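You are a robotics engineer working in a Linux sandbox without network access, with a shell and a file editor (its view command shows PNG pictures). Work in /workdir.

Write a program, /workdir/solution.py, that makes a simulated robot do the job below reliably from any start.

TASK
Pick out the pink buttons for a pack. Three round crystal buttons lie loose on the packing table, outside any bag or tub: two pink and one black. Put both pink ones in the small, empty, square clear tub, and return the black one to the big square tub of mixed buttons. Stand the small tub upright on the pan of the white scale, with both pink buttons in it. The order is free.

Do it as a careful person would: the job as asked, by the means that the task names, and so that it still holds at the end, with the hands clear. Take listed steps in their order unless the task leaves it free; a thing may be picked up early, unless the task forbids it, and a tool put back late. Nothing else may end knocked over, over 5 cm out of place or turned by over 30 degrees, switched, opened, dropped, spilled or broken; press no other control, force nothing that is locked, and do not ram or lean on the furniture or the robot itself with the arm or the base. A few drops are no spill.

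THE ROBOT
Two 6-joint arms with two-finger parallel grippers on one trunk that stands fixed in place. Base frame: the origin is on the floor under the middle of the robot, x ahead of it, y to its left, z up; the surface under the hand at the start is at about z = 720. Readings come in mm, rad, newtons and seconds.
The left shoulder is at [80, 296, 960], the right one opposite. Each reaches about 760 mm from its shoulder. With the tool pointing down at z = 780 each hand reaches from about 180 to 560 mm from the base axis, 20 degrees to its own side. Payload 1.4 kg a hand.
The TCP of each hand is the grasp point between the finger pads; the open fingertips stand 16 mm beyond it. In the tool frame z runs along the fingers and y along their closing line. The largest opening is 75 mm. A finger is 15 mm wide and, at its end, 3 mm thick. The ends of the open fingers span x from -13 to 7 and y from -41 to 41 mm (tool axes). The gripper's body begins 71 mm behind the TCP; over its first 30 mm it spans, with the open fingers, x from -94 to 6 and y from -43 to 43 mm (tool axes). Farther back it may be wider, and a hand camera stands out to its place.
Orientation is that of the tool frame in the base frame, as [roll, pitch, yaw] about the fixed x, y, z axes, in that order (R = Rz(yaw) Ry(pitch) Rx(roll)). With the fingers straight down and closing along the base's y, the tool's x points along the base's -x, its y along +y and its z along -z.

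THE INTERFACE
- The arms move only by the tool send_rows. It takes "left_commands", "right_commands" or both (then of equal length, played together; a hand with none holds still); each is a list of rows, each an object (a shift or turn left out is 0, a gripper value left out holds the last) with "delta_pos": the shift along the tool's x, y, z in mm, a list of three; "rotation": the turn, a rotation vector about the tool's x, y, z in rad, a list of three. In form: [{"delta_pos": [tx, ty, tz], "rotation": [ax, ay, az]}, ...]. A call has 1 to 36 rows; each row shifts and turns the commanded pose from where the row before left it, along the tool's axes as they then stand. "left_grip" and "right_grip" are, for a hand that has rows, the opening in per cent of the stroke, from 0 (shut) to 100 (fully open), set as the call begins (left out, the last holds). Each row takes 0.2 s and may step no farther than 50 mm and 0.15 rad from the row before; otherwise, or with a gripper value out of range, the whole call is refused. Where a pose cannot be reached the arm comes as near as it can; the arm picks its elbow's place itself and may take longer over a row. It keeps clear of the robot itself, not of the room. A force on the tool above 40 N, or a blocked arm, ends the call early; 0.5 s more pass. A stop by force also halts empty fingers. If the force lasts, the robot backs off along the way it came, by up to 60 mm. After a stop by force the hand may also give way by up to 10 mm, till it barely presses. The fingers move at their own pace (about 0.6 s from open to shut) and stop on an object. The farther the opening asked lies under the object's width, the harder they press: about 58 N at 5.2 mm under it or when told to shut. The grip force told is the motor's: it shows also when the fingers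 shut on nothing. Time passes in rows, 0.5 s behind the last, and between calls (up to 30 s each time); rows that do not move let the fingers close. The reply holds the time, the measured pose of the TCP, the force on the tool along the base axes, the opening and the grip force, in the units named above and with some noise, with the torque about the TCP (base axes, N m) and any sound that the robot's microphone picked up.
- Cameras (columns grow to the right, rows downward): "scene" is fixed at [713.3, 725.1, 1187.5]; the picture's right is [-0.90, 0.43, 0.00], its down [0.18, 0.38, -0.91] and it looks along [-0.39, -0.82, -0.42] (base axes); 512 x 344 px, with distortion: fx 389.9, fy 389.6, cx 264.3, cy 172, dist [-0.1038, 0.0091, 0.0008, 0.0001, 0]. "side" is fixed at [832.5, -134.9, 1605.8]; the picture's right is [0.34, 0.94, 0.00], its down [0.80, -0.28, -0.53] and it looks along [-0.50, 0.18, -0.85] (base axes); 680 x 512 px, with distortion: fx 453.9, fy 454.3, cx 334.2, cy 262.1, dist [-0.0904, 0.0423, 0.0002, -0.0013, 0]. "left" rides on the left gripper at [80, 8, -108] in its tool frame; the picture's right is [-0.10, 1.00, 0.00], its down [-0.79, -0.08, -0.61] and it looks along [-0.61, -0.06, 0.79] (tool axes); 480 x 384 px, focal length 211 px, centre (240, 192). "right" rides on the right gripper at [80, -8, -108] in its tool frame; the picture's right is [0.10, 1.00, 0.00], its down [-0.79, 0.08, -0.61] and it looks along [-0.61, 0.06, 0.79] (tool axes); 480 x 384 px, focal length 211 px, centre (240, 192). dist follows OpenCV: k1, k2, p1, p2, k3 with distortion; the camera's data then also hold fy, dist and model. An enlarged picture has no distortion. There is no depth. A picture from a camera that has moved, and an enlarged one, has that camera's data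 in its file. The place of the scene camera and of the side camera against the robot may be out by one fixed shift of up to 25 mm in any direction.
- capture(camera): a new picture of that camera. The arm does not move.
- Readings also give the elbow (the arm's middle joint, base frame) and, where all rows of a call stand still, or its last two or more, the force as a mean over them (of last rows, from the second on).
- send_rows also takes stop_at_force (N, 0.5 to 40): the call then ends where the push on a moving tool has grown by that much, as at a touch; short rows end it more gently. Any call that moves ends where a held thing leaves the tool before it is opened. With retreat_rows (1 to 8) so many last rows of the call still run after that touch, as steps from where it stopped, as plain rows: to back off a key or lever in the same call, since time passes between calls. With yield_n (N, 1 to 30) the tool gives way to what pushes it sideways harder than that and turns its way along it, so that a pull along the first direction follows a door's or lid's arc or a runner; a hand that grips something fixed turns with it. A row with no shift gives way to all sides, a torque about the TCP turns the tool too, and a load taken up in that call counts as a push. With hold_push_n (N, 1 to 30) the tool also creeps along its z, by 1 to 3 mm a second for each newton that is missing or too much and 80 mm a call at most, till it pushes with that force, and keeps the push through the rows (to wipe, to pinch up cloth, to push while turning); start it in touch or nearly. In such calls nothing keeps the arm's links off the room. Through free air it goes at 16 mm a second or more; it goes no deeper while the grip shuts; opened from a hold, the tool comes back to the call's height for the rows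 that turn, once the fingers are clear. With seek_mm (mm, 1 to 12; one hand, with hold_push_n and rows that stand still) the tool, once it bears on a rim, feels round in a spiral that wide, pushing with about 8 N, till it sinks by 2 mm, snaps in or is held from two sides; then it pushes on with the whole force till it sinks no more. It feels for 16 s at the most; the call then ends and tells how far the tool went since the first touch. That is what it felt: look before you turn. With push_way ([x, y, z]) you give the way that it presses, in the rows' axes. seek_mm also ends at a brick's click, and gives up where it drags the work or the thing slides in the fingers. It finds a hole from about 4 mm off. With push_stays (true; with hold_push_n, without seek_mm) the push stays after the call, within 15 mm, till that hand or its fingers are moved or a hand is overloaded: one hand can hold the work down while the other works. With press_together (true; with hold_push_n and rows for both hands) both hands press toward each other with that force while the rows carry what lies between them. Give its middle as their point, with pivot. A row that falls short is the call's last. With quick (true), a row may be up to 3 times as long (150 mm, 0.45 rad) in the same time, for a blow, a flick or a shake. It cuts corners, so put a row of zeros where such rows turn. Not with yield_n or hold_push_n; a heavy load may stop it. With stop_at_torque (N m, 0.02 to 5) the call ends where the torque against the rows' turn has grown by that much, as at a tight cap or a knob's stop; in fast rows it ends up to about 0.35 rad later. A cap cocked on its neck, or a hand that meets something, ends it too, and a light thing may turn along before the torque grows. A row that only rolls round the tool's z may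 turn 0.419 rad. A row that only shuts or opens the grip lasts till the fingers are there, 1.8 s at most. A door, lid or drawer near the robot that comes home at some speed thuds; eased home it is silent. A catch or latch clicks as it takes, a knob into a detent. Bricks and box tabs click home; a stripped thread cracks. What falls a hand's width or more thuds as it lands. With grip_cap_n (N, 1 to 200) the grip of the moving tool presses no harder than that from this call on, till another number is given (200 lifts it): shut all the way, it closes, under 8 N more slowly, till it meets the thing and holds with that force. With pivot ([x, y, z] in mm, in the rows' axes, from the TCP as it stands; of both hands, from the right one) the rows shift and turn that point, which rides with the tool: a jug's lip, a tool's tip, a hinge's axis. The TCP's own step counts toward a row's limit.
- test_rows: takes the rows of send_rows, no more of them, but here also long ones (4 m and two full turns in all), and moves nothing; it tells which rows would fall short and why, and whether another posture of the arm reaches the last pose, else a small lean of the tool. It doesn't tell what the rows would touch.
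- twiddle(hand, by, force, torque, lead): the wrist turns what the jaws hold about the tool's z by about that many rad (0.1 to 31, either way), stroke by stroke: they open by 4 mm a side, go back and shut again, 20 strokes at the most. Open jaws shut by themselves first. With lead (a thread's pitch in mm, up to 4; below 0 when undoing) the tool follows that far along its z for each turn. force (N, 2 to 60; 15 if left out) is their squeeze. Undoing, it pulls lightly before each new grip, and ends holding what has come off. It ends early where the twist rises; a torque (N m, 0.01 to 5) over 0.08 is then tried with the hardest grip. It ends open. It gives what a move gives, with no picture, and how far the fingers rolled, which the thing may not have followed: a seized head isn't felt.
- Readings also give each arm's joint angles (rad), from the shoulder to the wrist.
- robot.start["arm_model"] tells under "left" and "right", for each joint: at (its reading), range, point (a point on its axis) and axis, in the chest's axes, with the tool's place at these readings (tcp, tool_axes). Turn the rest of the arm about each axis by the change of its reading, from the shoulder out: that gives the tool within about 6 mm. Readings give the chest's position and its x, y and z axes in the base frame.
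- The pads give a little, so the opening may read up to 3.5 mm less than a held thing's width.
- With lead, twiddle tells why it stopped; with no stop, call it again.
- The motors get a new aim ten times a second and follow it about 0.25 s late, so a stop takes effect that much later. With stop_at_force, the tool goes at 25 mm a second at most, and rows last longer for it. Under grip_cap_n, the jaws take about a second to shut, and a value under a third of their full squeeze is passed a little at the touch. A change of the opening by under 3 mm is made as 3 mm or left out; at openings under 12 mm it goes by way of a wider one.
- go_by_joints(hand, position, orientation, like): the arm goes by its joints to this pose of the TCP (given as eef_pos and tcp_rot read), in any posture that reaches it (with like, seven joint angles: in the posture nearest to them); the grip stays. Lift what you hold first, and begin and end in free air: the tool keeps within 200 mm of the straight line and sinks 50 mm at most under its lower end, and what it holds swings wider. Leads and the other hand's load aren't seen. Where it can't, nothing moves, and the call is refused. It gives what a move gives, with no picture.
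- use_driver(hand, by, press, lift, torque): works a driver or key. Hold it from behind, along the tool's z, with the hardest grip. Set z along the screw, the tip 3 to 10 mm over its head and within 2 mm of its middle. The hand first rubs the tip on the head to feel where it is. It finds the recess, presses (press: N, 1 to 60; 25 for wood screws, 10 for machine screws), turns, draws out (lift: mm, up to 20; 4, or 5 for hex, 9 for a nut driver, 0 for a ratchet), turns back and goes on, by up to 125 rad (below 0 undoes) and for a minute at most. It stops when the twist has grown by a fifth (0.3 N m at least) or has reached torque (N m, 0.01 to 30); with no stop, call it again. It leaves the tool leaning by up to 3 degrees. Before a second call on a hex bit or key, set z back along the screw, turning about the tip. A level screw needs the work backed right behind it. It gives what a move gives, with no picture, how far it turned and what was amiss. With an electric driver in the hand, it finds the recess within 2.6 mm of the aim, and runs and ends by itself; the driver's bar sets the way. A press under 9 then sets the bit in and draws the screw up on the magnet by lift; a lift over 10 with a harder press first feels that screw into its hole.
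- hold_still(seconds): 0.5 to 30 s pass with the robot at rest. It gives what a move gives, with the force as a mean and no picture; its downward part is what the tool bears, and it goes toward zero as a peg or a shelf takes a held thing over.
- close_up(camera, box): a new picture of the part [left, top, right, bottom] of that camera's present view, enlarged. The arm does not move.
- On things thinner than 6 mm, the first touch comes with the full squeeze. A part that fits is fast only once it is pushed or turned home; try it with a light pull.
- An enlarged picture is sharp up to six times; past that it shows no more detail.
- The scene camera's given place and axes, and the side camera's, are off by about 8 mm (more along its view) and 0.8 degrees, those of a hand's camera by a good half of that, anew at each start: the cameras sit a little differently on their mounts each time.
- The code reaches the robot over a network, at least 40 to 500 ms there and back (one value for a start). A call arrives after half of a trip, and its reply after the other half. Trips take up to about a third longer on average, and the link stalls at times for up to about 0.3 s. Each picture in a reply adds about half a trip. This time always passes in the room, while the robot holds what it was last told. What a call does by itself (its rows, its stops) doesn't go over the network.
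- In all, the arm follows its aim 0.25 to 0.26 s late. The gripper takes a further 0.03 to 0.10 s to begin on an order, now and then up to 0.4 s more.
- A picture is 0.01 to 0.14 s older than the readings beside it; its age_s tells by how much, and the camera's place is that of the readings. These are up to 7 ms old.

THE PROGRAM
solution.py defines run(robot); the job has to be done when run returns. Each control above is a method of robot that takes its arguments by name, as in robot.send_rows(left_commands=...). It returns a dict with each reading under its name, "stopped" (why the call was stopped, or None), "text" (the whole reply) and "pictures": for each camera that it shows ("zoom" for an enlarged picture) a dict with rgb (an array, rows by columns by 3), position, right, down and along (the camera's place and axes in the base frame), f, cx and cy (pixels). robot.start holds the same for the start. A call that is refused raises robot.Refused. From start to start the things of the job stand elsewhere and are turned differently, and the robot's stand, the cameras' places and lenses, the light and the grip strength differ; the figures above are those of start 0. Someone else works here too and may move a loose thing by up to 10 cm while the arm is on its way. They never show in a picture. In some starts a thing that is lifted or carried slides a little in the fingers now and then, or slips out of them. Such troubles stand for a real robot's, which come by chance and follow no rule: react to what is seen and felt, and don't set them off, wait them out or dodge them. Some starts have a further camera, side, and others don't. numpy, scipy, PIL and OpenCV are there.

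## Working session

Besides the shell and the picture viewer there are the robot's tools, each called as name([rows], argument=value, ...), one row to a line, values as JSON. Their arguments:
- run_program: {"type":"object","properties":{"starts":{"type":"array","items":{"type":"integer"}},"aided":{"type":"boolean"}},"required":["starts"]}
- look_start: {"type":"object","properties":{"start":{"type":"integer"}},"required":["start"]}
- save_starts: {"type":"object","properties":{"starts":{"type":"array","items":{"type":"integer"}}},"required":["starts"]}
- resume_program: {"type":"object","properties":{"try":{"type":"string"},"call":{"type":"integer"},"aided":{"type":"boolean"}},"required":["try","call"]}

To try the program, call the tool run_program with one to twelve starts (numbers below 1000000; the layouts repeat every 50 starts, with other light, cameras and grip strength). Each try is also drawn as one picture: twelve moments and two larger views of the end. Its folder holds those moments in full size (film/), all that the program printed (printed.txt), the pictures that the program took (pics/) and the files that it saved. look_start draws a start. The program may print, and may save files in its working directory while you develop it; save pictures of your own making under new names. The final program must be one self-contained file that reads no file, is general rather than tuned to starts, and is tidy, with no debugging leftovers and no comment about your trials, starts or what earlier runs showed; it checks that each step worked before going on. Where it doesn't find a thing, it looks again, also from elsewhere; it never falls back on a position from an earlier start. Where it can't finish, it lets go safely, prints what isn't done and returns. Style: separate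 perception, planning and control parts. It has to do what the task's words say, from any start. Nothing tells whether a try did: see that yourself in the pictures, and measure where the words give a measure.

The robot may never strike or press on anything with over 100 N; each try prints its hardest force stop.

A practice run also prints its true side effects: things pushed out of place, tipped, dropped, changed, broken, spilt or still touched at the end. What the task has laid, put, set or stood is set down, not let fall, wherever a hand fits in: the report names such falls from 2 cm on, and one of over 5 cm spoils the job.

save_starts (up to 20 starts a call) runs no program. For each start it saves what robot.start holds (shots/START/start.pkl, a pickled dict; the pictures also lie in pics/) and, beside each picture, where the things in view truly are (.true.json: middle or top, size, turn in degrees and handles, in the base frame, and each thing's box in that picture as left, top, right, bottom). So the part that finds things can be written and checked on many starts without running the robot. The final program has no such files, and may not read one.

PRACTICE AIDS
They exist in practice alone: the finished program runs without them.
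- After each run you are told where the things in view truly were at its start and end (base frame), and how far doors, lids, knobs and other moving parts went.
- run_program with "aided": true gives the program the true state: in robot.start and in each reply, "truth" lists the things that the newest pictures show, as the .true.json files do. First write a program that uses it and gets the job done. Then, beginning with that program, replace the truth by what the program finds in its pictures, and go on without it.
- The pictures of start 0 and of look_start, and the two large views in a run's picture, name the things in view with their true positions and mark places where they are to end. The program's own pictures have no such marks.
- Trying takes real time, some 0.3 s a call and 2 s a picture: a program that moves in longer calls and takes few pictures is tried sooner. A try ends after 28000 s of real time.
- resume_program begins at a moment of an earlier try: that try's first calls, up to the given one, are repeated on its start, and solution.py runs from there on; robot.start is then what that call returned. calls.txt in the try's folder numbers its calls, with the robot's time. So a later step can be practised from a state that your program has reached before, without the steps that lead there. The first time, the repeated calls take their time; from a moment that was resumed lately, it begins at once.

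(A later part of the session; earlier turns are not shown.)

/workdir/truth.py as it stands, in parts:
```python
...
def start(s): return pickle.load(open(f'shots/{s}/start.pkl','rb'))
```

View /workdir/v/a.png

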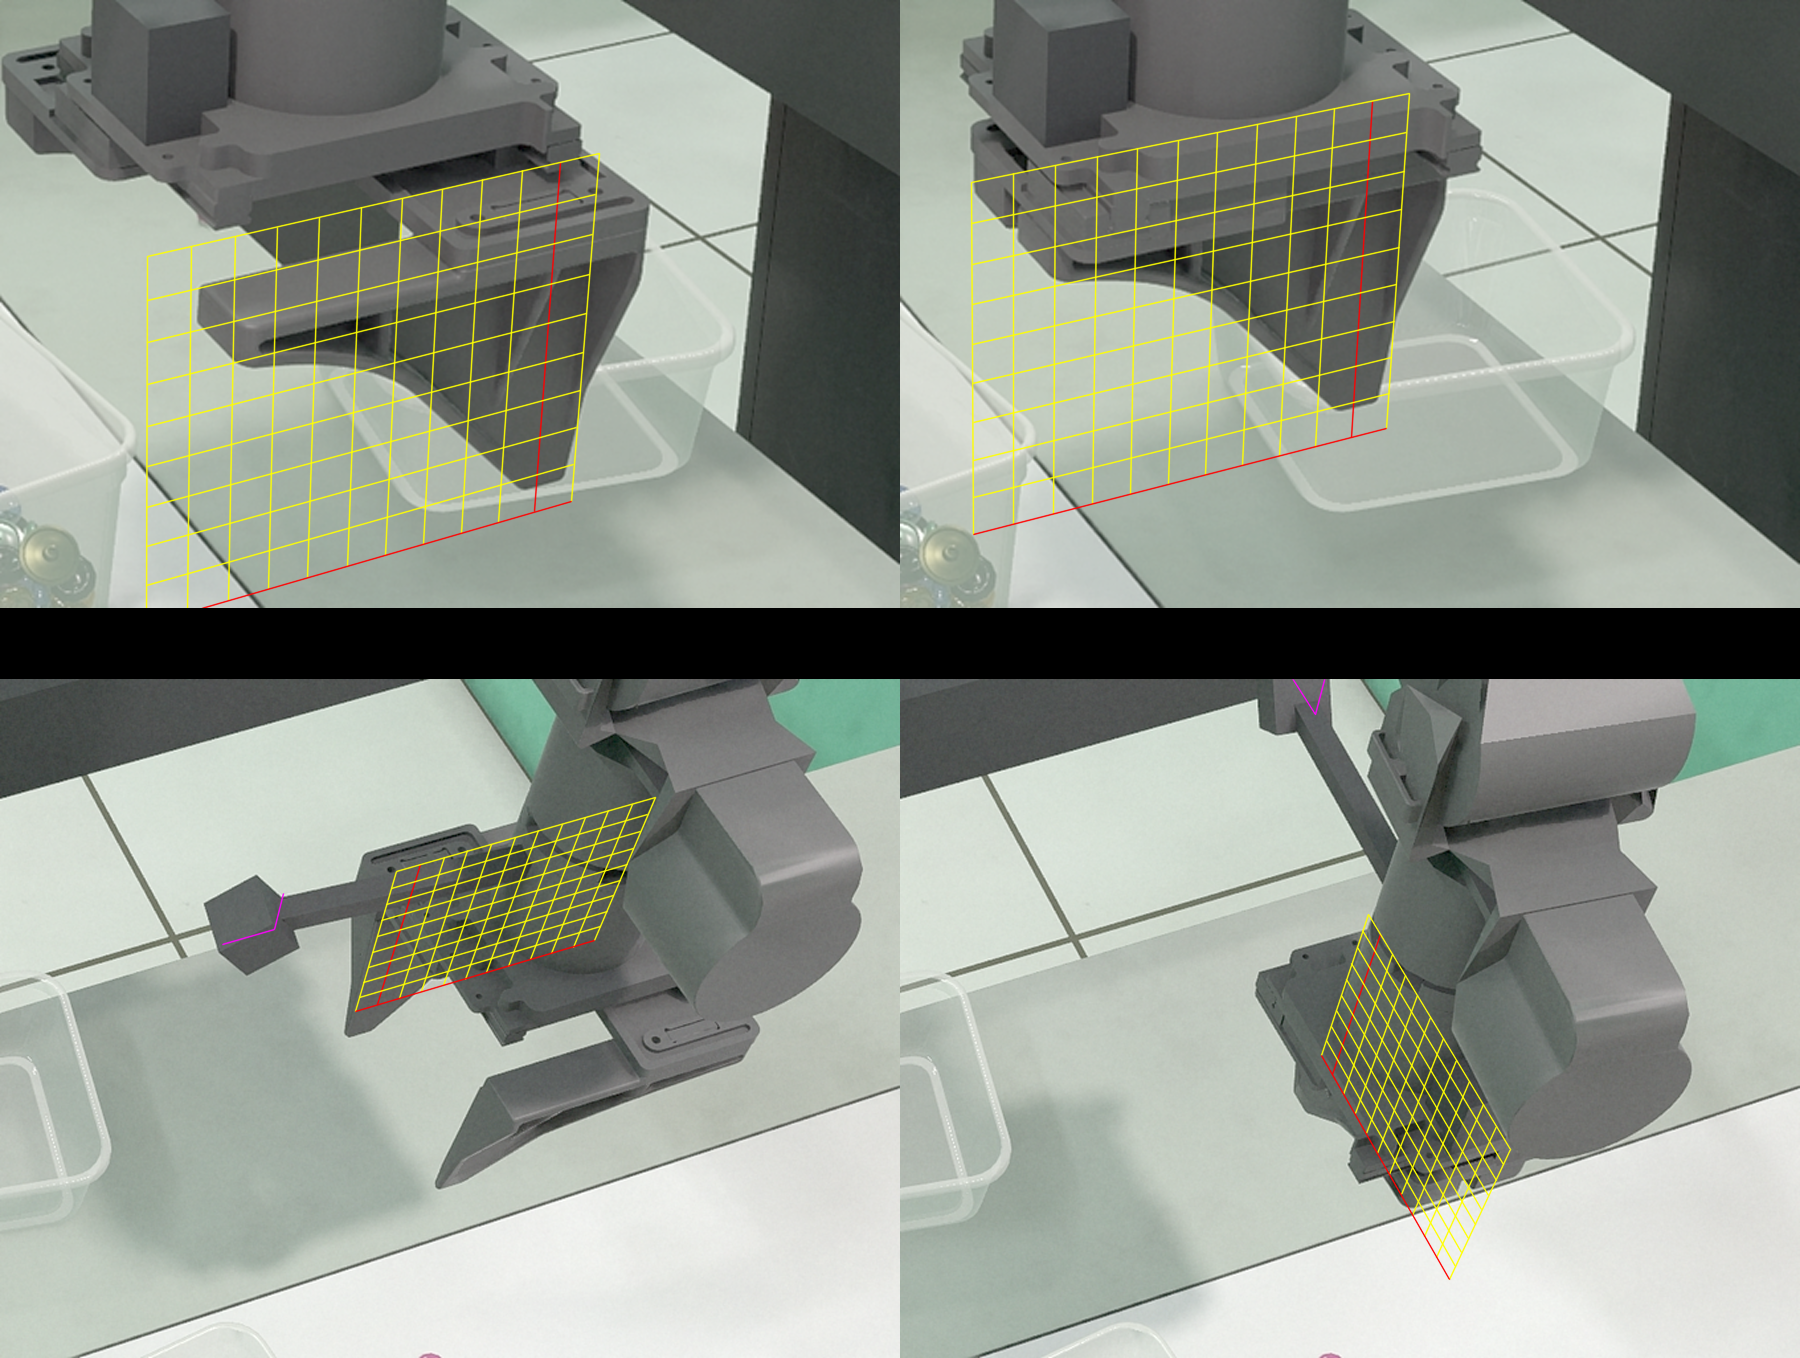

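```bash
cd /workdir; cat > exp_lib.py <<'E'
import numpy as np, pickle, time, cv2
from scipy.spatial.transform import Rotation as Rot
np.set_printoptions(precision=1,suppress=True,linewidth=200)
DOWN=np.diag([-1.,1,-1])
def ori(yaw,tilt,roll=0): return Rot.from_euler('ZYX',[yaw,-tilt,roll],degrees=True).as_matrix()@DOWN
class Kin:
    def __init__(s,m,chest):
        k=[i for i,a in enumerate(m['axis']) if np.any(a)]; s.k=k
        s.ax=np.array(m['axis'],float)[k]; s.ax/=np.linalg.norm(s.ax,axis=1)[:,None]
        s.pt=np.array(m['point'],float)[k]+chest; s.at=np.array(m['at'])[k]; s.rng=np.array(m['range'])[k]
        s.tcp=np.array(m['tcp'])+chest; s.R=Rot.from_matrix(np.array(m['tool_axes']).T).as_matrix()
    def fk(s,q):
        n=len(q); R=np.tile(np.eye(3),(n,1,1)); t=np.zeros((n,3)); A=[];P=[]
        for j in range(6):
            A.append(R@s.ax[j]); P.append(R@s.pt[j]+t)
            R=R@Rot.from_rotvec(np.outer(q[:,j]-s.at[j],s.ax[j])).as_matrix(); t=P[-1]-R@s.pt[j]
        return R@s.tcp+t,R@s.R,np.stack(A,1),np.stack(P,1)
    def ik(s,P,R):
        P=np.atleast_2d(P);R=R.reshape(-1,3,3); q=np.tile([0,.5,1.6,.8,1.57,0],(len(P),1))
        az=np.arctan2(P[:,1]-s.pt[0,1],P[:,0]-s.pt[0,0]); q[:,0]=az*s.ax[0,2]
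        yaw=np.arctan2(-R[:,0,1],R[:,1,1]); q[:,5]=((yaw-az+np.pi)%(2*np.pi)-np.pi)*-s.ax[0,2]
        for it in range(25):
            p,r,A,O=s.fk(q); e=np.c_[P-p,200*Rot.from_matrix(R@r.transpose(0,2,1)).as_rotvec()]
            J=np.concatenate([np.cross(A,p[:,None]-O),200*A],2)
            dq=np.linalg.solve(J@J.transpose(0,2,1)+25*np.eye(6),J@e[...,None])[...,0]
            q=np.clip(q+np.clip(dq,-.3,.3),s.rng[:,0],s.rng[:,1])
        m=np.minimum(q-s.rng[:,0],s.rng[:,1]-q); m[:,2]-=.25
        return q,np.where(np.linalg.norm(e,axis=1)<1,m.min(1),-1)
class Arm:
    def __init__(s,robot,h):
        s.robot=robot;s.h=h;s.kin=Kin(robot.start['arm_model'][h],np.array([0,0,960.]));s.note(robot.start)
    def note(s,r):
        h=s.h;s.r=r;s.p=np.array(r[h+'_eef_pos'],float);s.R=Rot.from_euler('xyz',r[h+'_tcp_rot']).as_matrix();s.q=np.array(r[h+'_joint angles'])[s.kin.k];s.w=r[h+'_width'];s.F=np.array(r[h+'_force'])
        return r
    def rows(s,dp,R=None,step=35,turn=.11):
        rv=np.zeros(3) if R is None else Rot.from_matrix(s.R.T@R).as_rotvec()
        n=int(max(1,np.ceil(np.linalg.norm(dp)/step),np.ceil(np.linalg.norm(rv)/turn)))
        rows=[];Rk=s.R
        for k in range(n):
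            rows.append({'delta_pos':list(Rk.T@dp/n),'rotation':list(rv/n)}); Rk=Rk@Rot.from_rotvec(rv/n).as_matrix()
        return rows
    def play(s,rows,grip=None,**kw):
        if grip is not None: kw[s.h+'_grip']=grip/.75
        r=s.note(s.robot.send_rows(**{s.h+'_commands':rows},**kw))
        extra=[l for l in r['text'].split('\n') if not l.startswith(('left_','right_','chest','time_s','left joints','right joints'))]
        if extra: print('   !!',extra)
        return r
    def go(s,p,R,tol=None,step=35,**kw):
        p=np.array(p,float); r=s.play(s.rows(p-s.p,R,step),**kw); errs=[s.p-p]
        for k in range(6):
            if tol is None or np.linalg.norm(s.p-p)<tol: break
            r=s.play(s.rows(p-s.p,R)); errs.append(s.p-p)
        print('  go',p,*errs,np.degrees(Rot.from_matrix(s.R@R.T).as_rotvec()),'F',s.F)
        return r
    def grip(s,w,**kw):
        r=s.play([{'delta_pos':[0,0,0]}],grip=w,**kw); print('  grip',w,'->',s.w,r[s.h+'_finger_force'],s.p,s.F); return r
    def touch(s,depth,force=6,step=3):
        p=s.p.copy(); r=s.play(s.rows(np.array([0,0,-depth]),step=step),stop_at_force=force); print('  touch',s.p-p,'at',s.p,'F',s.F); return r
    def zoom(s,box=(180,125,300,221)):
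        return s.robot.close_up(camera=s.h,box=list(box))
def camR(p): return Rot.from_matrix(np.array([p['right'],p['down'],p['along']],float).T).as_matrix()
def ray(p,u): return np.array([(u[0]-p['cx'])/p['f'],(u[1]-p['cy'])/p['f'],1])@camR(p).T
def tips(rgb):
    g=cv2.GaussianBlur(rgb.astype(np.float32).mean(2),(0,0),1); m=(g<.45*np.median(g[:120])).astype(np.uint8)
    n,lab=cv2.connectedComponents(m); out=[]
    for l in np.unique(lab[-3]):
        if l and (lab==l).sum()>1500:
            y,x=np.nonzero(lab==l); k=y<y.min()+6; out.append((x[k].mean()+.5,y.min()))
    return sorted(out)
def button(rgb,tp):
    im=cv2.GaussianBlur(rgb.astype(np.float32),(0,0),1)+4
    pink=np.log(im[...,0]/im[...,1]); pink-=np.median(pink)
    g=im.mean(2); m=((pink>.2)|(g<.3*np.median(g[:120]))).astype(np.uint8)
    m=cv2.morphologyEx(m,cv2.MORPH_CLOSE,np.ones((3,3),np.uint8)); best=None
    for c in cv2.findContours(m,cv2.RETR_EXTERNAL,cv2.CHAIN_APPROX_NONE)[0]:
        x,y,w,h=cv2.boundingRect(c)
        if x==0 or y==0 or x+w==m.shape[1] or y+h==m.shape[0] or w<15 or w>130: continue
        M=cv2.moments(cv2.convexHull(c))
        if M['m00']<100: continue
        d=abs(M['m10']/M['m00']-240)
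        if best is None or d<best[0]: best=(d,(M['m10']/M['m00']+.5,M['m01']/M['m00']+.5),w)
    return best and best[1:]
E
cat > exp_main.py <<'E'
def run(robot):
    A={h:Arm(robot,h) for h in('left','right')}; log=[]
    T=robot.start['truth']; B=[np.array(t['centre']) for t in T if t['name']=='crystal button' and t['foot_top_z'][1]==725]
    big=[t for t in T if t['name']=='square tub'][0]
    for h,sg in(('left',1),('right',-1)): A[h].go([280,400*sg,950],ori(0,0))
    for bi,b in enumerate(B):
        h='left' if b[1]>90 else 'right'; a=A[h]; sg=1 if h=='left' else -1
        if np.linalg.norm((b-big['centre'])[:2])<170 : print('skip',b); continue
        az=np.degrees(np.arctan2(b[1]-300*sg,b[0]-60))
        for tilt in (0,15,30,40):
            R=ori(az,tilt); tip=np.array([1,0,16.]) if tilt==0 else np.array([5,0,16.])
            q,m=a.kin.ik(np.array([b+[0,0,z]-R@tip for z in(0,90)]),np.array([R,R]))
            if m.min()<.05 or (b[0]<300 and tilt>15): continue
            print('BUTTON',b,h,'tilt',tilt,m)
            a.go([*(b-R@tip)[:2],880],R,grip=34) if a.p[2]>860 and a.kin.ik(np.array([*(b-R@tip)[:2],880]),R)[1][0]>0 else a.go(b+[0,0,90]-R@tip,R,grip=34)
            a.go(b+[0,0,25]-R@tip,R,tol=2,grip=34)
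            zt=720
            for it in range(6):
                r=a.zoom(); p=r['pictures']['zoom']; log.append((bi,tilt,it,a.r,r)); tp=tips(p['rgb']); bt=button(p['rgb'],tp)
                if len(tp)!=2 or bt is None: print('  vision failed',tp,bt); break
                r0,r1=ray(p,tp[0]),ray(p,tp[1]); y=a.R[:,1]
                n=a.R[:,2]; r0=r0/(r0@n); r1=r1/(r1@n); d=(a.w+2.5)/abs((r1-r0)@y); mid=(r0+r1)/2*d
                cam=a.p+a.R@[7,0,15.5]-mid
                low=min((a.p+a.R@[x,0,16])[2] for x in(-5,7))
                if it>0: zt=low
                rb=ray(p,bt[0]); X=cam+rb*(zt+2.5-cam[2])/rb[2]; Xs=cam+rb*14*p['f']/bt[1]
                want=a.p+a.R@([1,0,13.5] if tilt==0 else [2.5,0,13])
                err=X-want; err[2]=0; fw=np.array([np.cos(np.radians(az)),np.sin(np.radians(az)),0])
                print('  see cam',(cam-a.p)@a.R,'X',X,'bysize',Xs,'err fw %.1f lat %.1f'%(err@fw,err@y),'low',low)
                if it>0 and abs(err@fw)<1.5 and abs(err@y)<4: break
                if it==0: a.go(a.p+err+[0,0,-12],R,tol=1.5)
                else:
                    a.go(a.p+err+[0,0,10]-drift*[1,1,0],R,tol=1.5)
                p0=a.p.copy(); a.touch(30); drift=a.p-p0
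            a.grip(0,grip_cap_n=20); log.append((bi,tilt,'shut',a.r,a.zoom()))
            p0=a.p.copy(); a.go(a.p+[0,0,50],R,step=15); print('  lifted w',a.w,a.r[h+'_finger_force']); r=a.zoom(); log.append((bi,tilt,'up',a.r,r))
            r=robot.capture(camera='scene'); print('  truth',[(t['centre'],t['tilt']) for t in r['truth'] if t['name']=='crystal button' and np.linalg.norm(np.array(t['centre'])-b)<90],'tip read',a.p+a.R@[1,0,13.5])
            a.go(p0+[0,0,12],R,tol=2); a.touch(30); a.grip(30); a.go(a.p+[0,0,80],R)
        a.go([a.p[0]*.7+90,a.p[1],880],ori(az,10)); a.go([280,400*sg,950],ori(0,0))
    pickle.dump(log,open('log.pkl','wb'))
E
cat exp_lib.py exp_main.py > solution.py
```

```text
(no output)
```

run_program(starts=[0,2], aided=true)

```text
start 0: the program ran to its end; ended at 253 s after 235 calls; force stops 0; side effects: none; picture: runs/005_start0/film.png
truly, at the start (base frame, mm): crystal button middle [464.0, 252.0, 723.0], turned -145.0 degrees; small tub middle [290.0, 104.0, 745.0], turned -99.0 degrees; crystal button middle [312.0, -59.0, 723.0], turned -150.0 degrees; button scale pan top [578.0, -180.0, 738.0], turned -90.0 degrees; crystal button middle [608.0, 242.0, 723.0], turned 158.0 degrees; square tub middle [545.0, 80.0, 754.0], turned 7.0 degrees; button scale tare button middle [474.0, -235.0, 739.0], slid to -0.0 (shut 0.0, open 2.0); lilac crystal button middle [653.0, 287.0, 723.0], turned -6.0 degrees; button scale middle [560.0, -180.0, 729.0], turned -90.0 degrees; lilac crystal button middle [664.0, 261.0, 723.0], turned 26.0 degrees; lilac crystal button middle [666.0, 280.0, 723.0], turned 4.0 degrees; lilac crystal button middle [584.0, 474.0, 729.0], turned 42.0 degrees; lilac crystal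 button middle [575.0, 484.0, 728.0], turned 84.0 degrees; lilac crystal button middle [667.0, 296.0, 723.0], turned -76.0 degrees; lilac crystal button middle [678.0, 268.0, 723.0], turned 86.0 degrees; lilac crystal button middle [574.0, 499.0, 728.0], turned 55.0 degrees
truly, at the end (base frame, mm): crystal button middle [485.0, 254.0, 723.0], turned -143.0 degrees; small tub middle [290.0, 104.0, 745.0], turned -99.0 degrees; crystal button middle [311.0, -61.0, 723.0], turned -150.0 degrees; button scale pan top [578.0, -180.0, 738.0], turned -90.0 degrees; crystal button middle [608.0, 242.0, 723.0], turned 158.0 degrees; square tub middle [545.0, 80.0, 754.0], turned 7.0 degrees; button scale tare button middle [474.0, -235.0, 739.0], slid to -0.0 (shut 0.0, open 2.0); lilac crystal button middle [575.0, 484.0, 728.0], turned 84.0 degrees; lilac crystal button middle [574.0, 499.0, 728.0], turned 55.0 degrees; lilac crystal button middle [584.0, 474.0, 729.0], turned 42.0 degrees; lilac crystal button middle [589.0, 487.0, 729.0], turned -66.0 degrees; crystal button middle [573.0, 534.0, 727.0], turned -24.0 degrees; lilac crystal button middle [588.0, 500.0, 730.0], turned 84.0 degrees; crystal button middle [574.0, 549.0, 727.0], turned -37.0 degrees; narrow zip bag of seven lilac buttons middle [604.0, 488.0, 735.0], its own corners [[557.0, 511.0, 730.0], [560.0, 459.0, 729.0], [653.0, 464.0, 738.0], [649.0, 517.0, 739.0]], 100% lying open; lilac crystal button middle [601.0, 495.0, 732.0], turned -43.0 degrees
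truly, parts that move: button scale tare button slides from 0 (shut) to 2 (open) mm: -0 at the start, -0 to -0 on the way, -0 at the end
61.4 825.2] [-3.  -2.5 -5.7] [-0.4  0.6 -0.1] F [ 2.5  1.5 -4. ]
  go [304.3 -63.9 880. ] [2.2 0.4 4.6] [ 0. -1. -0.] F [-3.2 -2.1 -0.7]
  go [ 280. -400.  950.] [-1.9  4.2 -3.2] [ 0.4  0.3 -0.3] F [-5.1  2.3 -3. ]
BUTTON [608. 242. 723.] left tilt 30 [1.  0.9]
  go [604.4 242.4 880. ] [-2.2  0.7  3.9] [-0.1 -0.1 -0.2] F [-4.7  1.4 -0.7]
  go [604.4 242.4 764.4] [ 6.3 -0.9  5.6] [-0.3  0.4 -1.7] [-0.1 -0.   0. ] F [-1.1  0.2  2.2]
  vision failed [(np.float64(331.56060606060606), np.int64(150))] ((205.43144746111741, 50.074703300276376), 71)
  grip 0 -> 0.0 32.1 [602.9 242.9 760.6] [-0.8  1.1  1. ]
  go [602.9 242.9 810.6] [ -6.1   0.5 -16.1] [0.2 1.6 0.2] F [-0.9  0.3 -2.8]
  lifted w 0.0 32.7
  truth [([608.0, 242.0, 723.0], 0)] tip read [602.3 242.8 782.2]
  go [602.9 242.9 772.6] [ 9.4 -1.6 23.8] [-4.   0.2 -4.4] [-2.1  0.1 -3.8] [-0.7  0.5 -1.8] [0.1 0.4 0.1] F [-5.1  0.2  0.9]
   !! ["stopped in row 3 (left hand): the force on the tool changed by as much as was asked; the commanded pose now lies on the row's line, as far along as the tool got"]
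  touch [ 0.3 -0.3 -3.5] at [602.5 243.1 767.3] F [-0.4 -0.1 -1.1]
  grip 30 -> 29.9 0.2 [603.2 243.4 767.6] [ 2.5 -0.1 -1. ]
  go [603.2 243.4 847.6] [-2.   0.5 -9. ] [ 0.1  0.6 -0.2] F [ 1.  -0.1 -1.9]
BUTTON [608. 242. 723.] left tilt 40 [1.1 1.3]
  go [601.6 242.7 828.5] [ 1.7 -0.2  3.1] [ 0.2  0.3 -0.2] F [ 7.   0.4 -1.7]
  go [601.6 242.7 763.5] [ 7.7 -0.4 17.3] [-1.4 -0.4 -1.8] [-1.8  0.3 -2.7] [-3.1 -0.1 -3.2] [ 1.  -0.4  0.3] [-0.  -0.2 -0.1] F [ 1.5 -0.9 -0.7]
  vision failed [(np.float64(331.74285714285713), np.int64(150))] None
  grip 0 -> 0.0 32.7 [601.5 241.4 763.3] [0.6 1.2 1.2]
  go [601.5 241.4 813.3] [ -3.    1.7 -12.3] [ 0.2  1.1 -0. ] F [-1.3  0.7 -2.3]
  lifted w 0.0 32.6
  truth [([608.0, 242.0, 723.0], 0)] tip read [606.2 242.3 789.9]
  go [601.5 241.4 775.3] [10.2 -0.2 23. ] [-3.7 -0.4 -5.1] [-3.5 -0.1 -4.8] [-1.9  0.8 -3.3] [ 0.  -0.3 -1.9] [-0.  -0.1  0. ] F [0.  0.3 0. ]
   !! ["stopped in row 3 (left hand): the force on the tool changed by as much as was asked; the commanded pose now lies on the row's line, as far along as the tool got"]
  touch [ 2.3 -0.5  1.1] at [603.8 240.6 774.5] F [-0.5  0.7 -0.2]
  grip 30 -> 29.9 0.0 [603.8 240.3 774.4] [0.8 0.2 0.2]
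  go [603.8 240.3 854.4] [ -3.8   0.6 -10.4] [ 0.   1.1 -0. ] F [-5.2  1.2 -1.4]
  go [510.  240.9 880. ] [ 2.7  1.7 11.3] [-0.2 -1.4 -0.1] F [-6.8  0.9 -1. ]
  go [280. 400. 950.] [ 4.  -3.2 -1.1] [0.1 0.4 0. ] F [5.3 0.7 0.8]

start 2: the program ran to its end; ended at 426 s after 418 calls; force stops 8, the hardest at 40 N; side effects: none; picture: runs/005_start2/film.png
truly, at the start (base frame, mm): crystal button middle [390.0, 339.0, 723.0], turned -144.0 degrees; small tub middle [273.0, 132.0, 745.0], turned -147.0 degrees; crystal button middle [403.0, -29.0, 723.0], turned 7.0 degrees; button scale pan top [528.0, -180.0, 738.0], turned -90.0 degrees; crystal button middle [567.0, 340.0, 723.0], turned 36.0 degrees; square tub middle [613.0, 64.0, 754.0], turned -178.0 degrees; button scale tare button middle [424.0, -235.0, 739.0], slid to -0.0 (shut 0.0, open 2.0); button scale middle [510.0, -180.0, 729.0], turned -90.0 degrees; lilac crystal button middle [534.0, 474.0, 729.0], turned 42.0 degrees; lilac crystal button middle [525.0, 484.0, 728.0], turned 84.0 degrees; lilac crystal button middle [603.0, 287.0, 723.0], turned -6.0 degrees; lilac crystal button middle [524.0, 499.0, 728.0], turned 55.0 degrees; lilac crystal button middle [548.0, 476.0, 732.0], turned -13.0 degrees; lilac crystal button middle [539.0, 487.0, 729.0], turned -66.0 degrees; lilac crystal button middle [614.0, 261.0, 723.0], turned 26.0 degrees; lilac crystal button middle [616.0, 280.0, 723.0], turned 4.0 degrees
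truly, at the end (base frame, mm): crystal button middle [401.0, 341.0, 723.0], turned -177.0 degrees; small tub middle [273.0, 132.0, 745.0], turned -147.0 degrees; crystal button middle [405.0, -26.0, 723.0], turned -8.0 degrees; button scale pan top [528.0, -180.0, 738.0], turned -90.0 degrees; crystal button middle [573.0, 339.0, 723.0], turned 31.0 degrees; square tub middle [613.0, 64.0, 754.0], turned -178.0 degrees; button scale tare button middle [424.0, -235.0, 739.0], slid to -0.0 (shut 0.0, open 2.0); lilac crystal button middle [525.0, 484.0, 728.0], turned 84.0 degrees; lilac crystal button middle [524.0, 499.0, 728.0], turned 55.0 degrees; lilac crystal button middle [534.0, 474.0, 729.0], turned 42.0 degrees; lilac crystal button middle [539.0, 487.0, 729.0], turned -66.0 degrees; lilac crystal button middle [548.0, 476.0, 732.0], turned -13.0 degrees; narrow zip bag of seven lilac buttons middle [554.0, 488.0, 735.0], its own corners [[507.0, 511.0, 730.0], [510.0, 459.0, 729.0], [603.0, 464.0, 738.0], [599.0, 517.0, 739.0]], 100% lying open; narrow zip bag of lilac buttons and one blue middle [558.0, 488.0, 727.0], its own corners [[606.0, 464.0, 729.0], [603.0, 517.0, 729.0], [510.0, 512.0, 726.0], [513.0, 459.0, 725.0]], 100% lying open; narrow zip bag of eight lilac buttons middle [550.0, 542.0, 734.0], its own corners [[597.0, 518.0, 728.0], [594.0, 571.0, 729.0], [502.0, 566.0, 738.0], [505.0, 513.0, 737.0]], 100% lying open; oblong tub middle [552.0, 542.0, 745.0], turned -87.0 degrees
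truly, parts that move: button scale tare button slides from 0 (shut) to 2 (open) mm: -0 at the start, -0 to -0 on the way, -0 at the end
 (the readings are from after the stop); the commanded pose is now the measured one']
  go [807.5 328.  769.6] [-83.4  14.4  14.4] [-65.4  15.3  49.8] [-59.7  16.1  68.8] [-79.   15.5  30.5] [-95.   13.9   4.3] [-101.3   13.    -7.8] [-110.2   12.7  -18.3] [-0.4  3.2  0.2] F [-17.4  -0.5   1.8]
   !! ['stops so far: 7, the hardest at 40 N', 'stopped in row 2 (left hand): the force on the tool passed its limit at 40 N (the readings are from after the stop); the commanded pose is now the measured one']
  touch [ -7.9   0.  -14.1] at [689.4 340.7 737.2] F [15.4  0.8 -3. ]
  vision failed [(np.float64(291.64383561643837), np.int64(133))] ((337.94464944649445, 181.59266092660926), 21)
   !! ['stops so far: 7, the hardest at 40 N']
  grip 0 -> 0.0 19.4 [697.9 341.5 751.3] [-1.7 -0.4  1.3]
   !! ['stops so far: 7, the hardest at 40 N']
  go [697.9 341.5 801.3] [-0.1 -0.9  0.6] [-0.1  0.2  0.2] F [13.7  0.5 -1.3]
  lifted w 0.0 19.3
  truth [([573.0, 339.0, 723.0], 0)] tip read [705.7 341.2 790.9]
   !! ['stops so far: 7, the hardest at 40 N']
   !! ['stops so far: 7, the hardest at 40 N']
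   !! ['stops so far: 7, the hardest at 40 N']
   !! ['stops so far: 7, the hardest at 40 N']
  go [697.9 341.5 763.3] [ 4.6  1.3 16. ] [ -4.4   1.2 -10.1] [-0.7 -0.7 -3.2] [ 0.   0.1 -0.8] [ 0.1  0.2 -0. ] F [-7.1  0.2  0.5]
   !! ['stops so far: 7, the hardest at 40 N', "stopped in row 2 (left hand): the force on the tool changed by as much as was asked; the commanded pose now lies on the row's line, as far along as the tool got"]
  touch [-0.1 -0.2 -0.1] at [697.8 341.4 762.4] F [-7.2 -0.9  0. ]
   !! ['stops so far: 7, the hardest at 40 N']
  grip 30 -> 30.0 0.1 [698.1 341.6 762.9] [-7.1 -1.1  0.5]
   !! ['stops so far: 7, the hardest at 40 N']
  go [698.1 341.6 842.9] [-1.7  0.1  1. ] [ 0.2 -0.2 -0.1] F [-8.6 -0.7 -2.6]
   !! ["left hand out of reach, approached as far as the arm can: row 4 (row 4: the arm can't take that pose from this posture; short by 24.0 mm and 0.105 rad)", 'stops so far: 8, the hardest at 40 N', 'stopped in row 5 (left hand): the force on the tool passed its limit at 40 N (the readings are from after the stop); the commanded pose is now the measured one']
  go [577.5 341.7 880. ] [ 35.2  -2.2 -39.9] [ 0.6 -8.8 -0. ] F [-13.2  -0.5  -3.1]
   !! ['stops so far: 9, the hardest at 40 N', 'stopped in row 11 (left hand): the arm was blocked; the commanded pose is now the measured one']
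  go [280. 400. 950.] [ 2.4  0.  14. ] [-0.4 -0.8  0.1] F [2.6 0.7 2.4]
```

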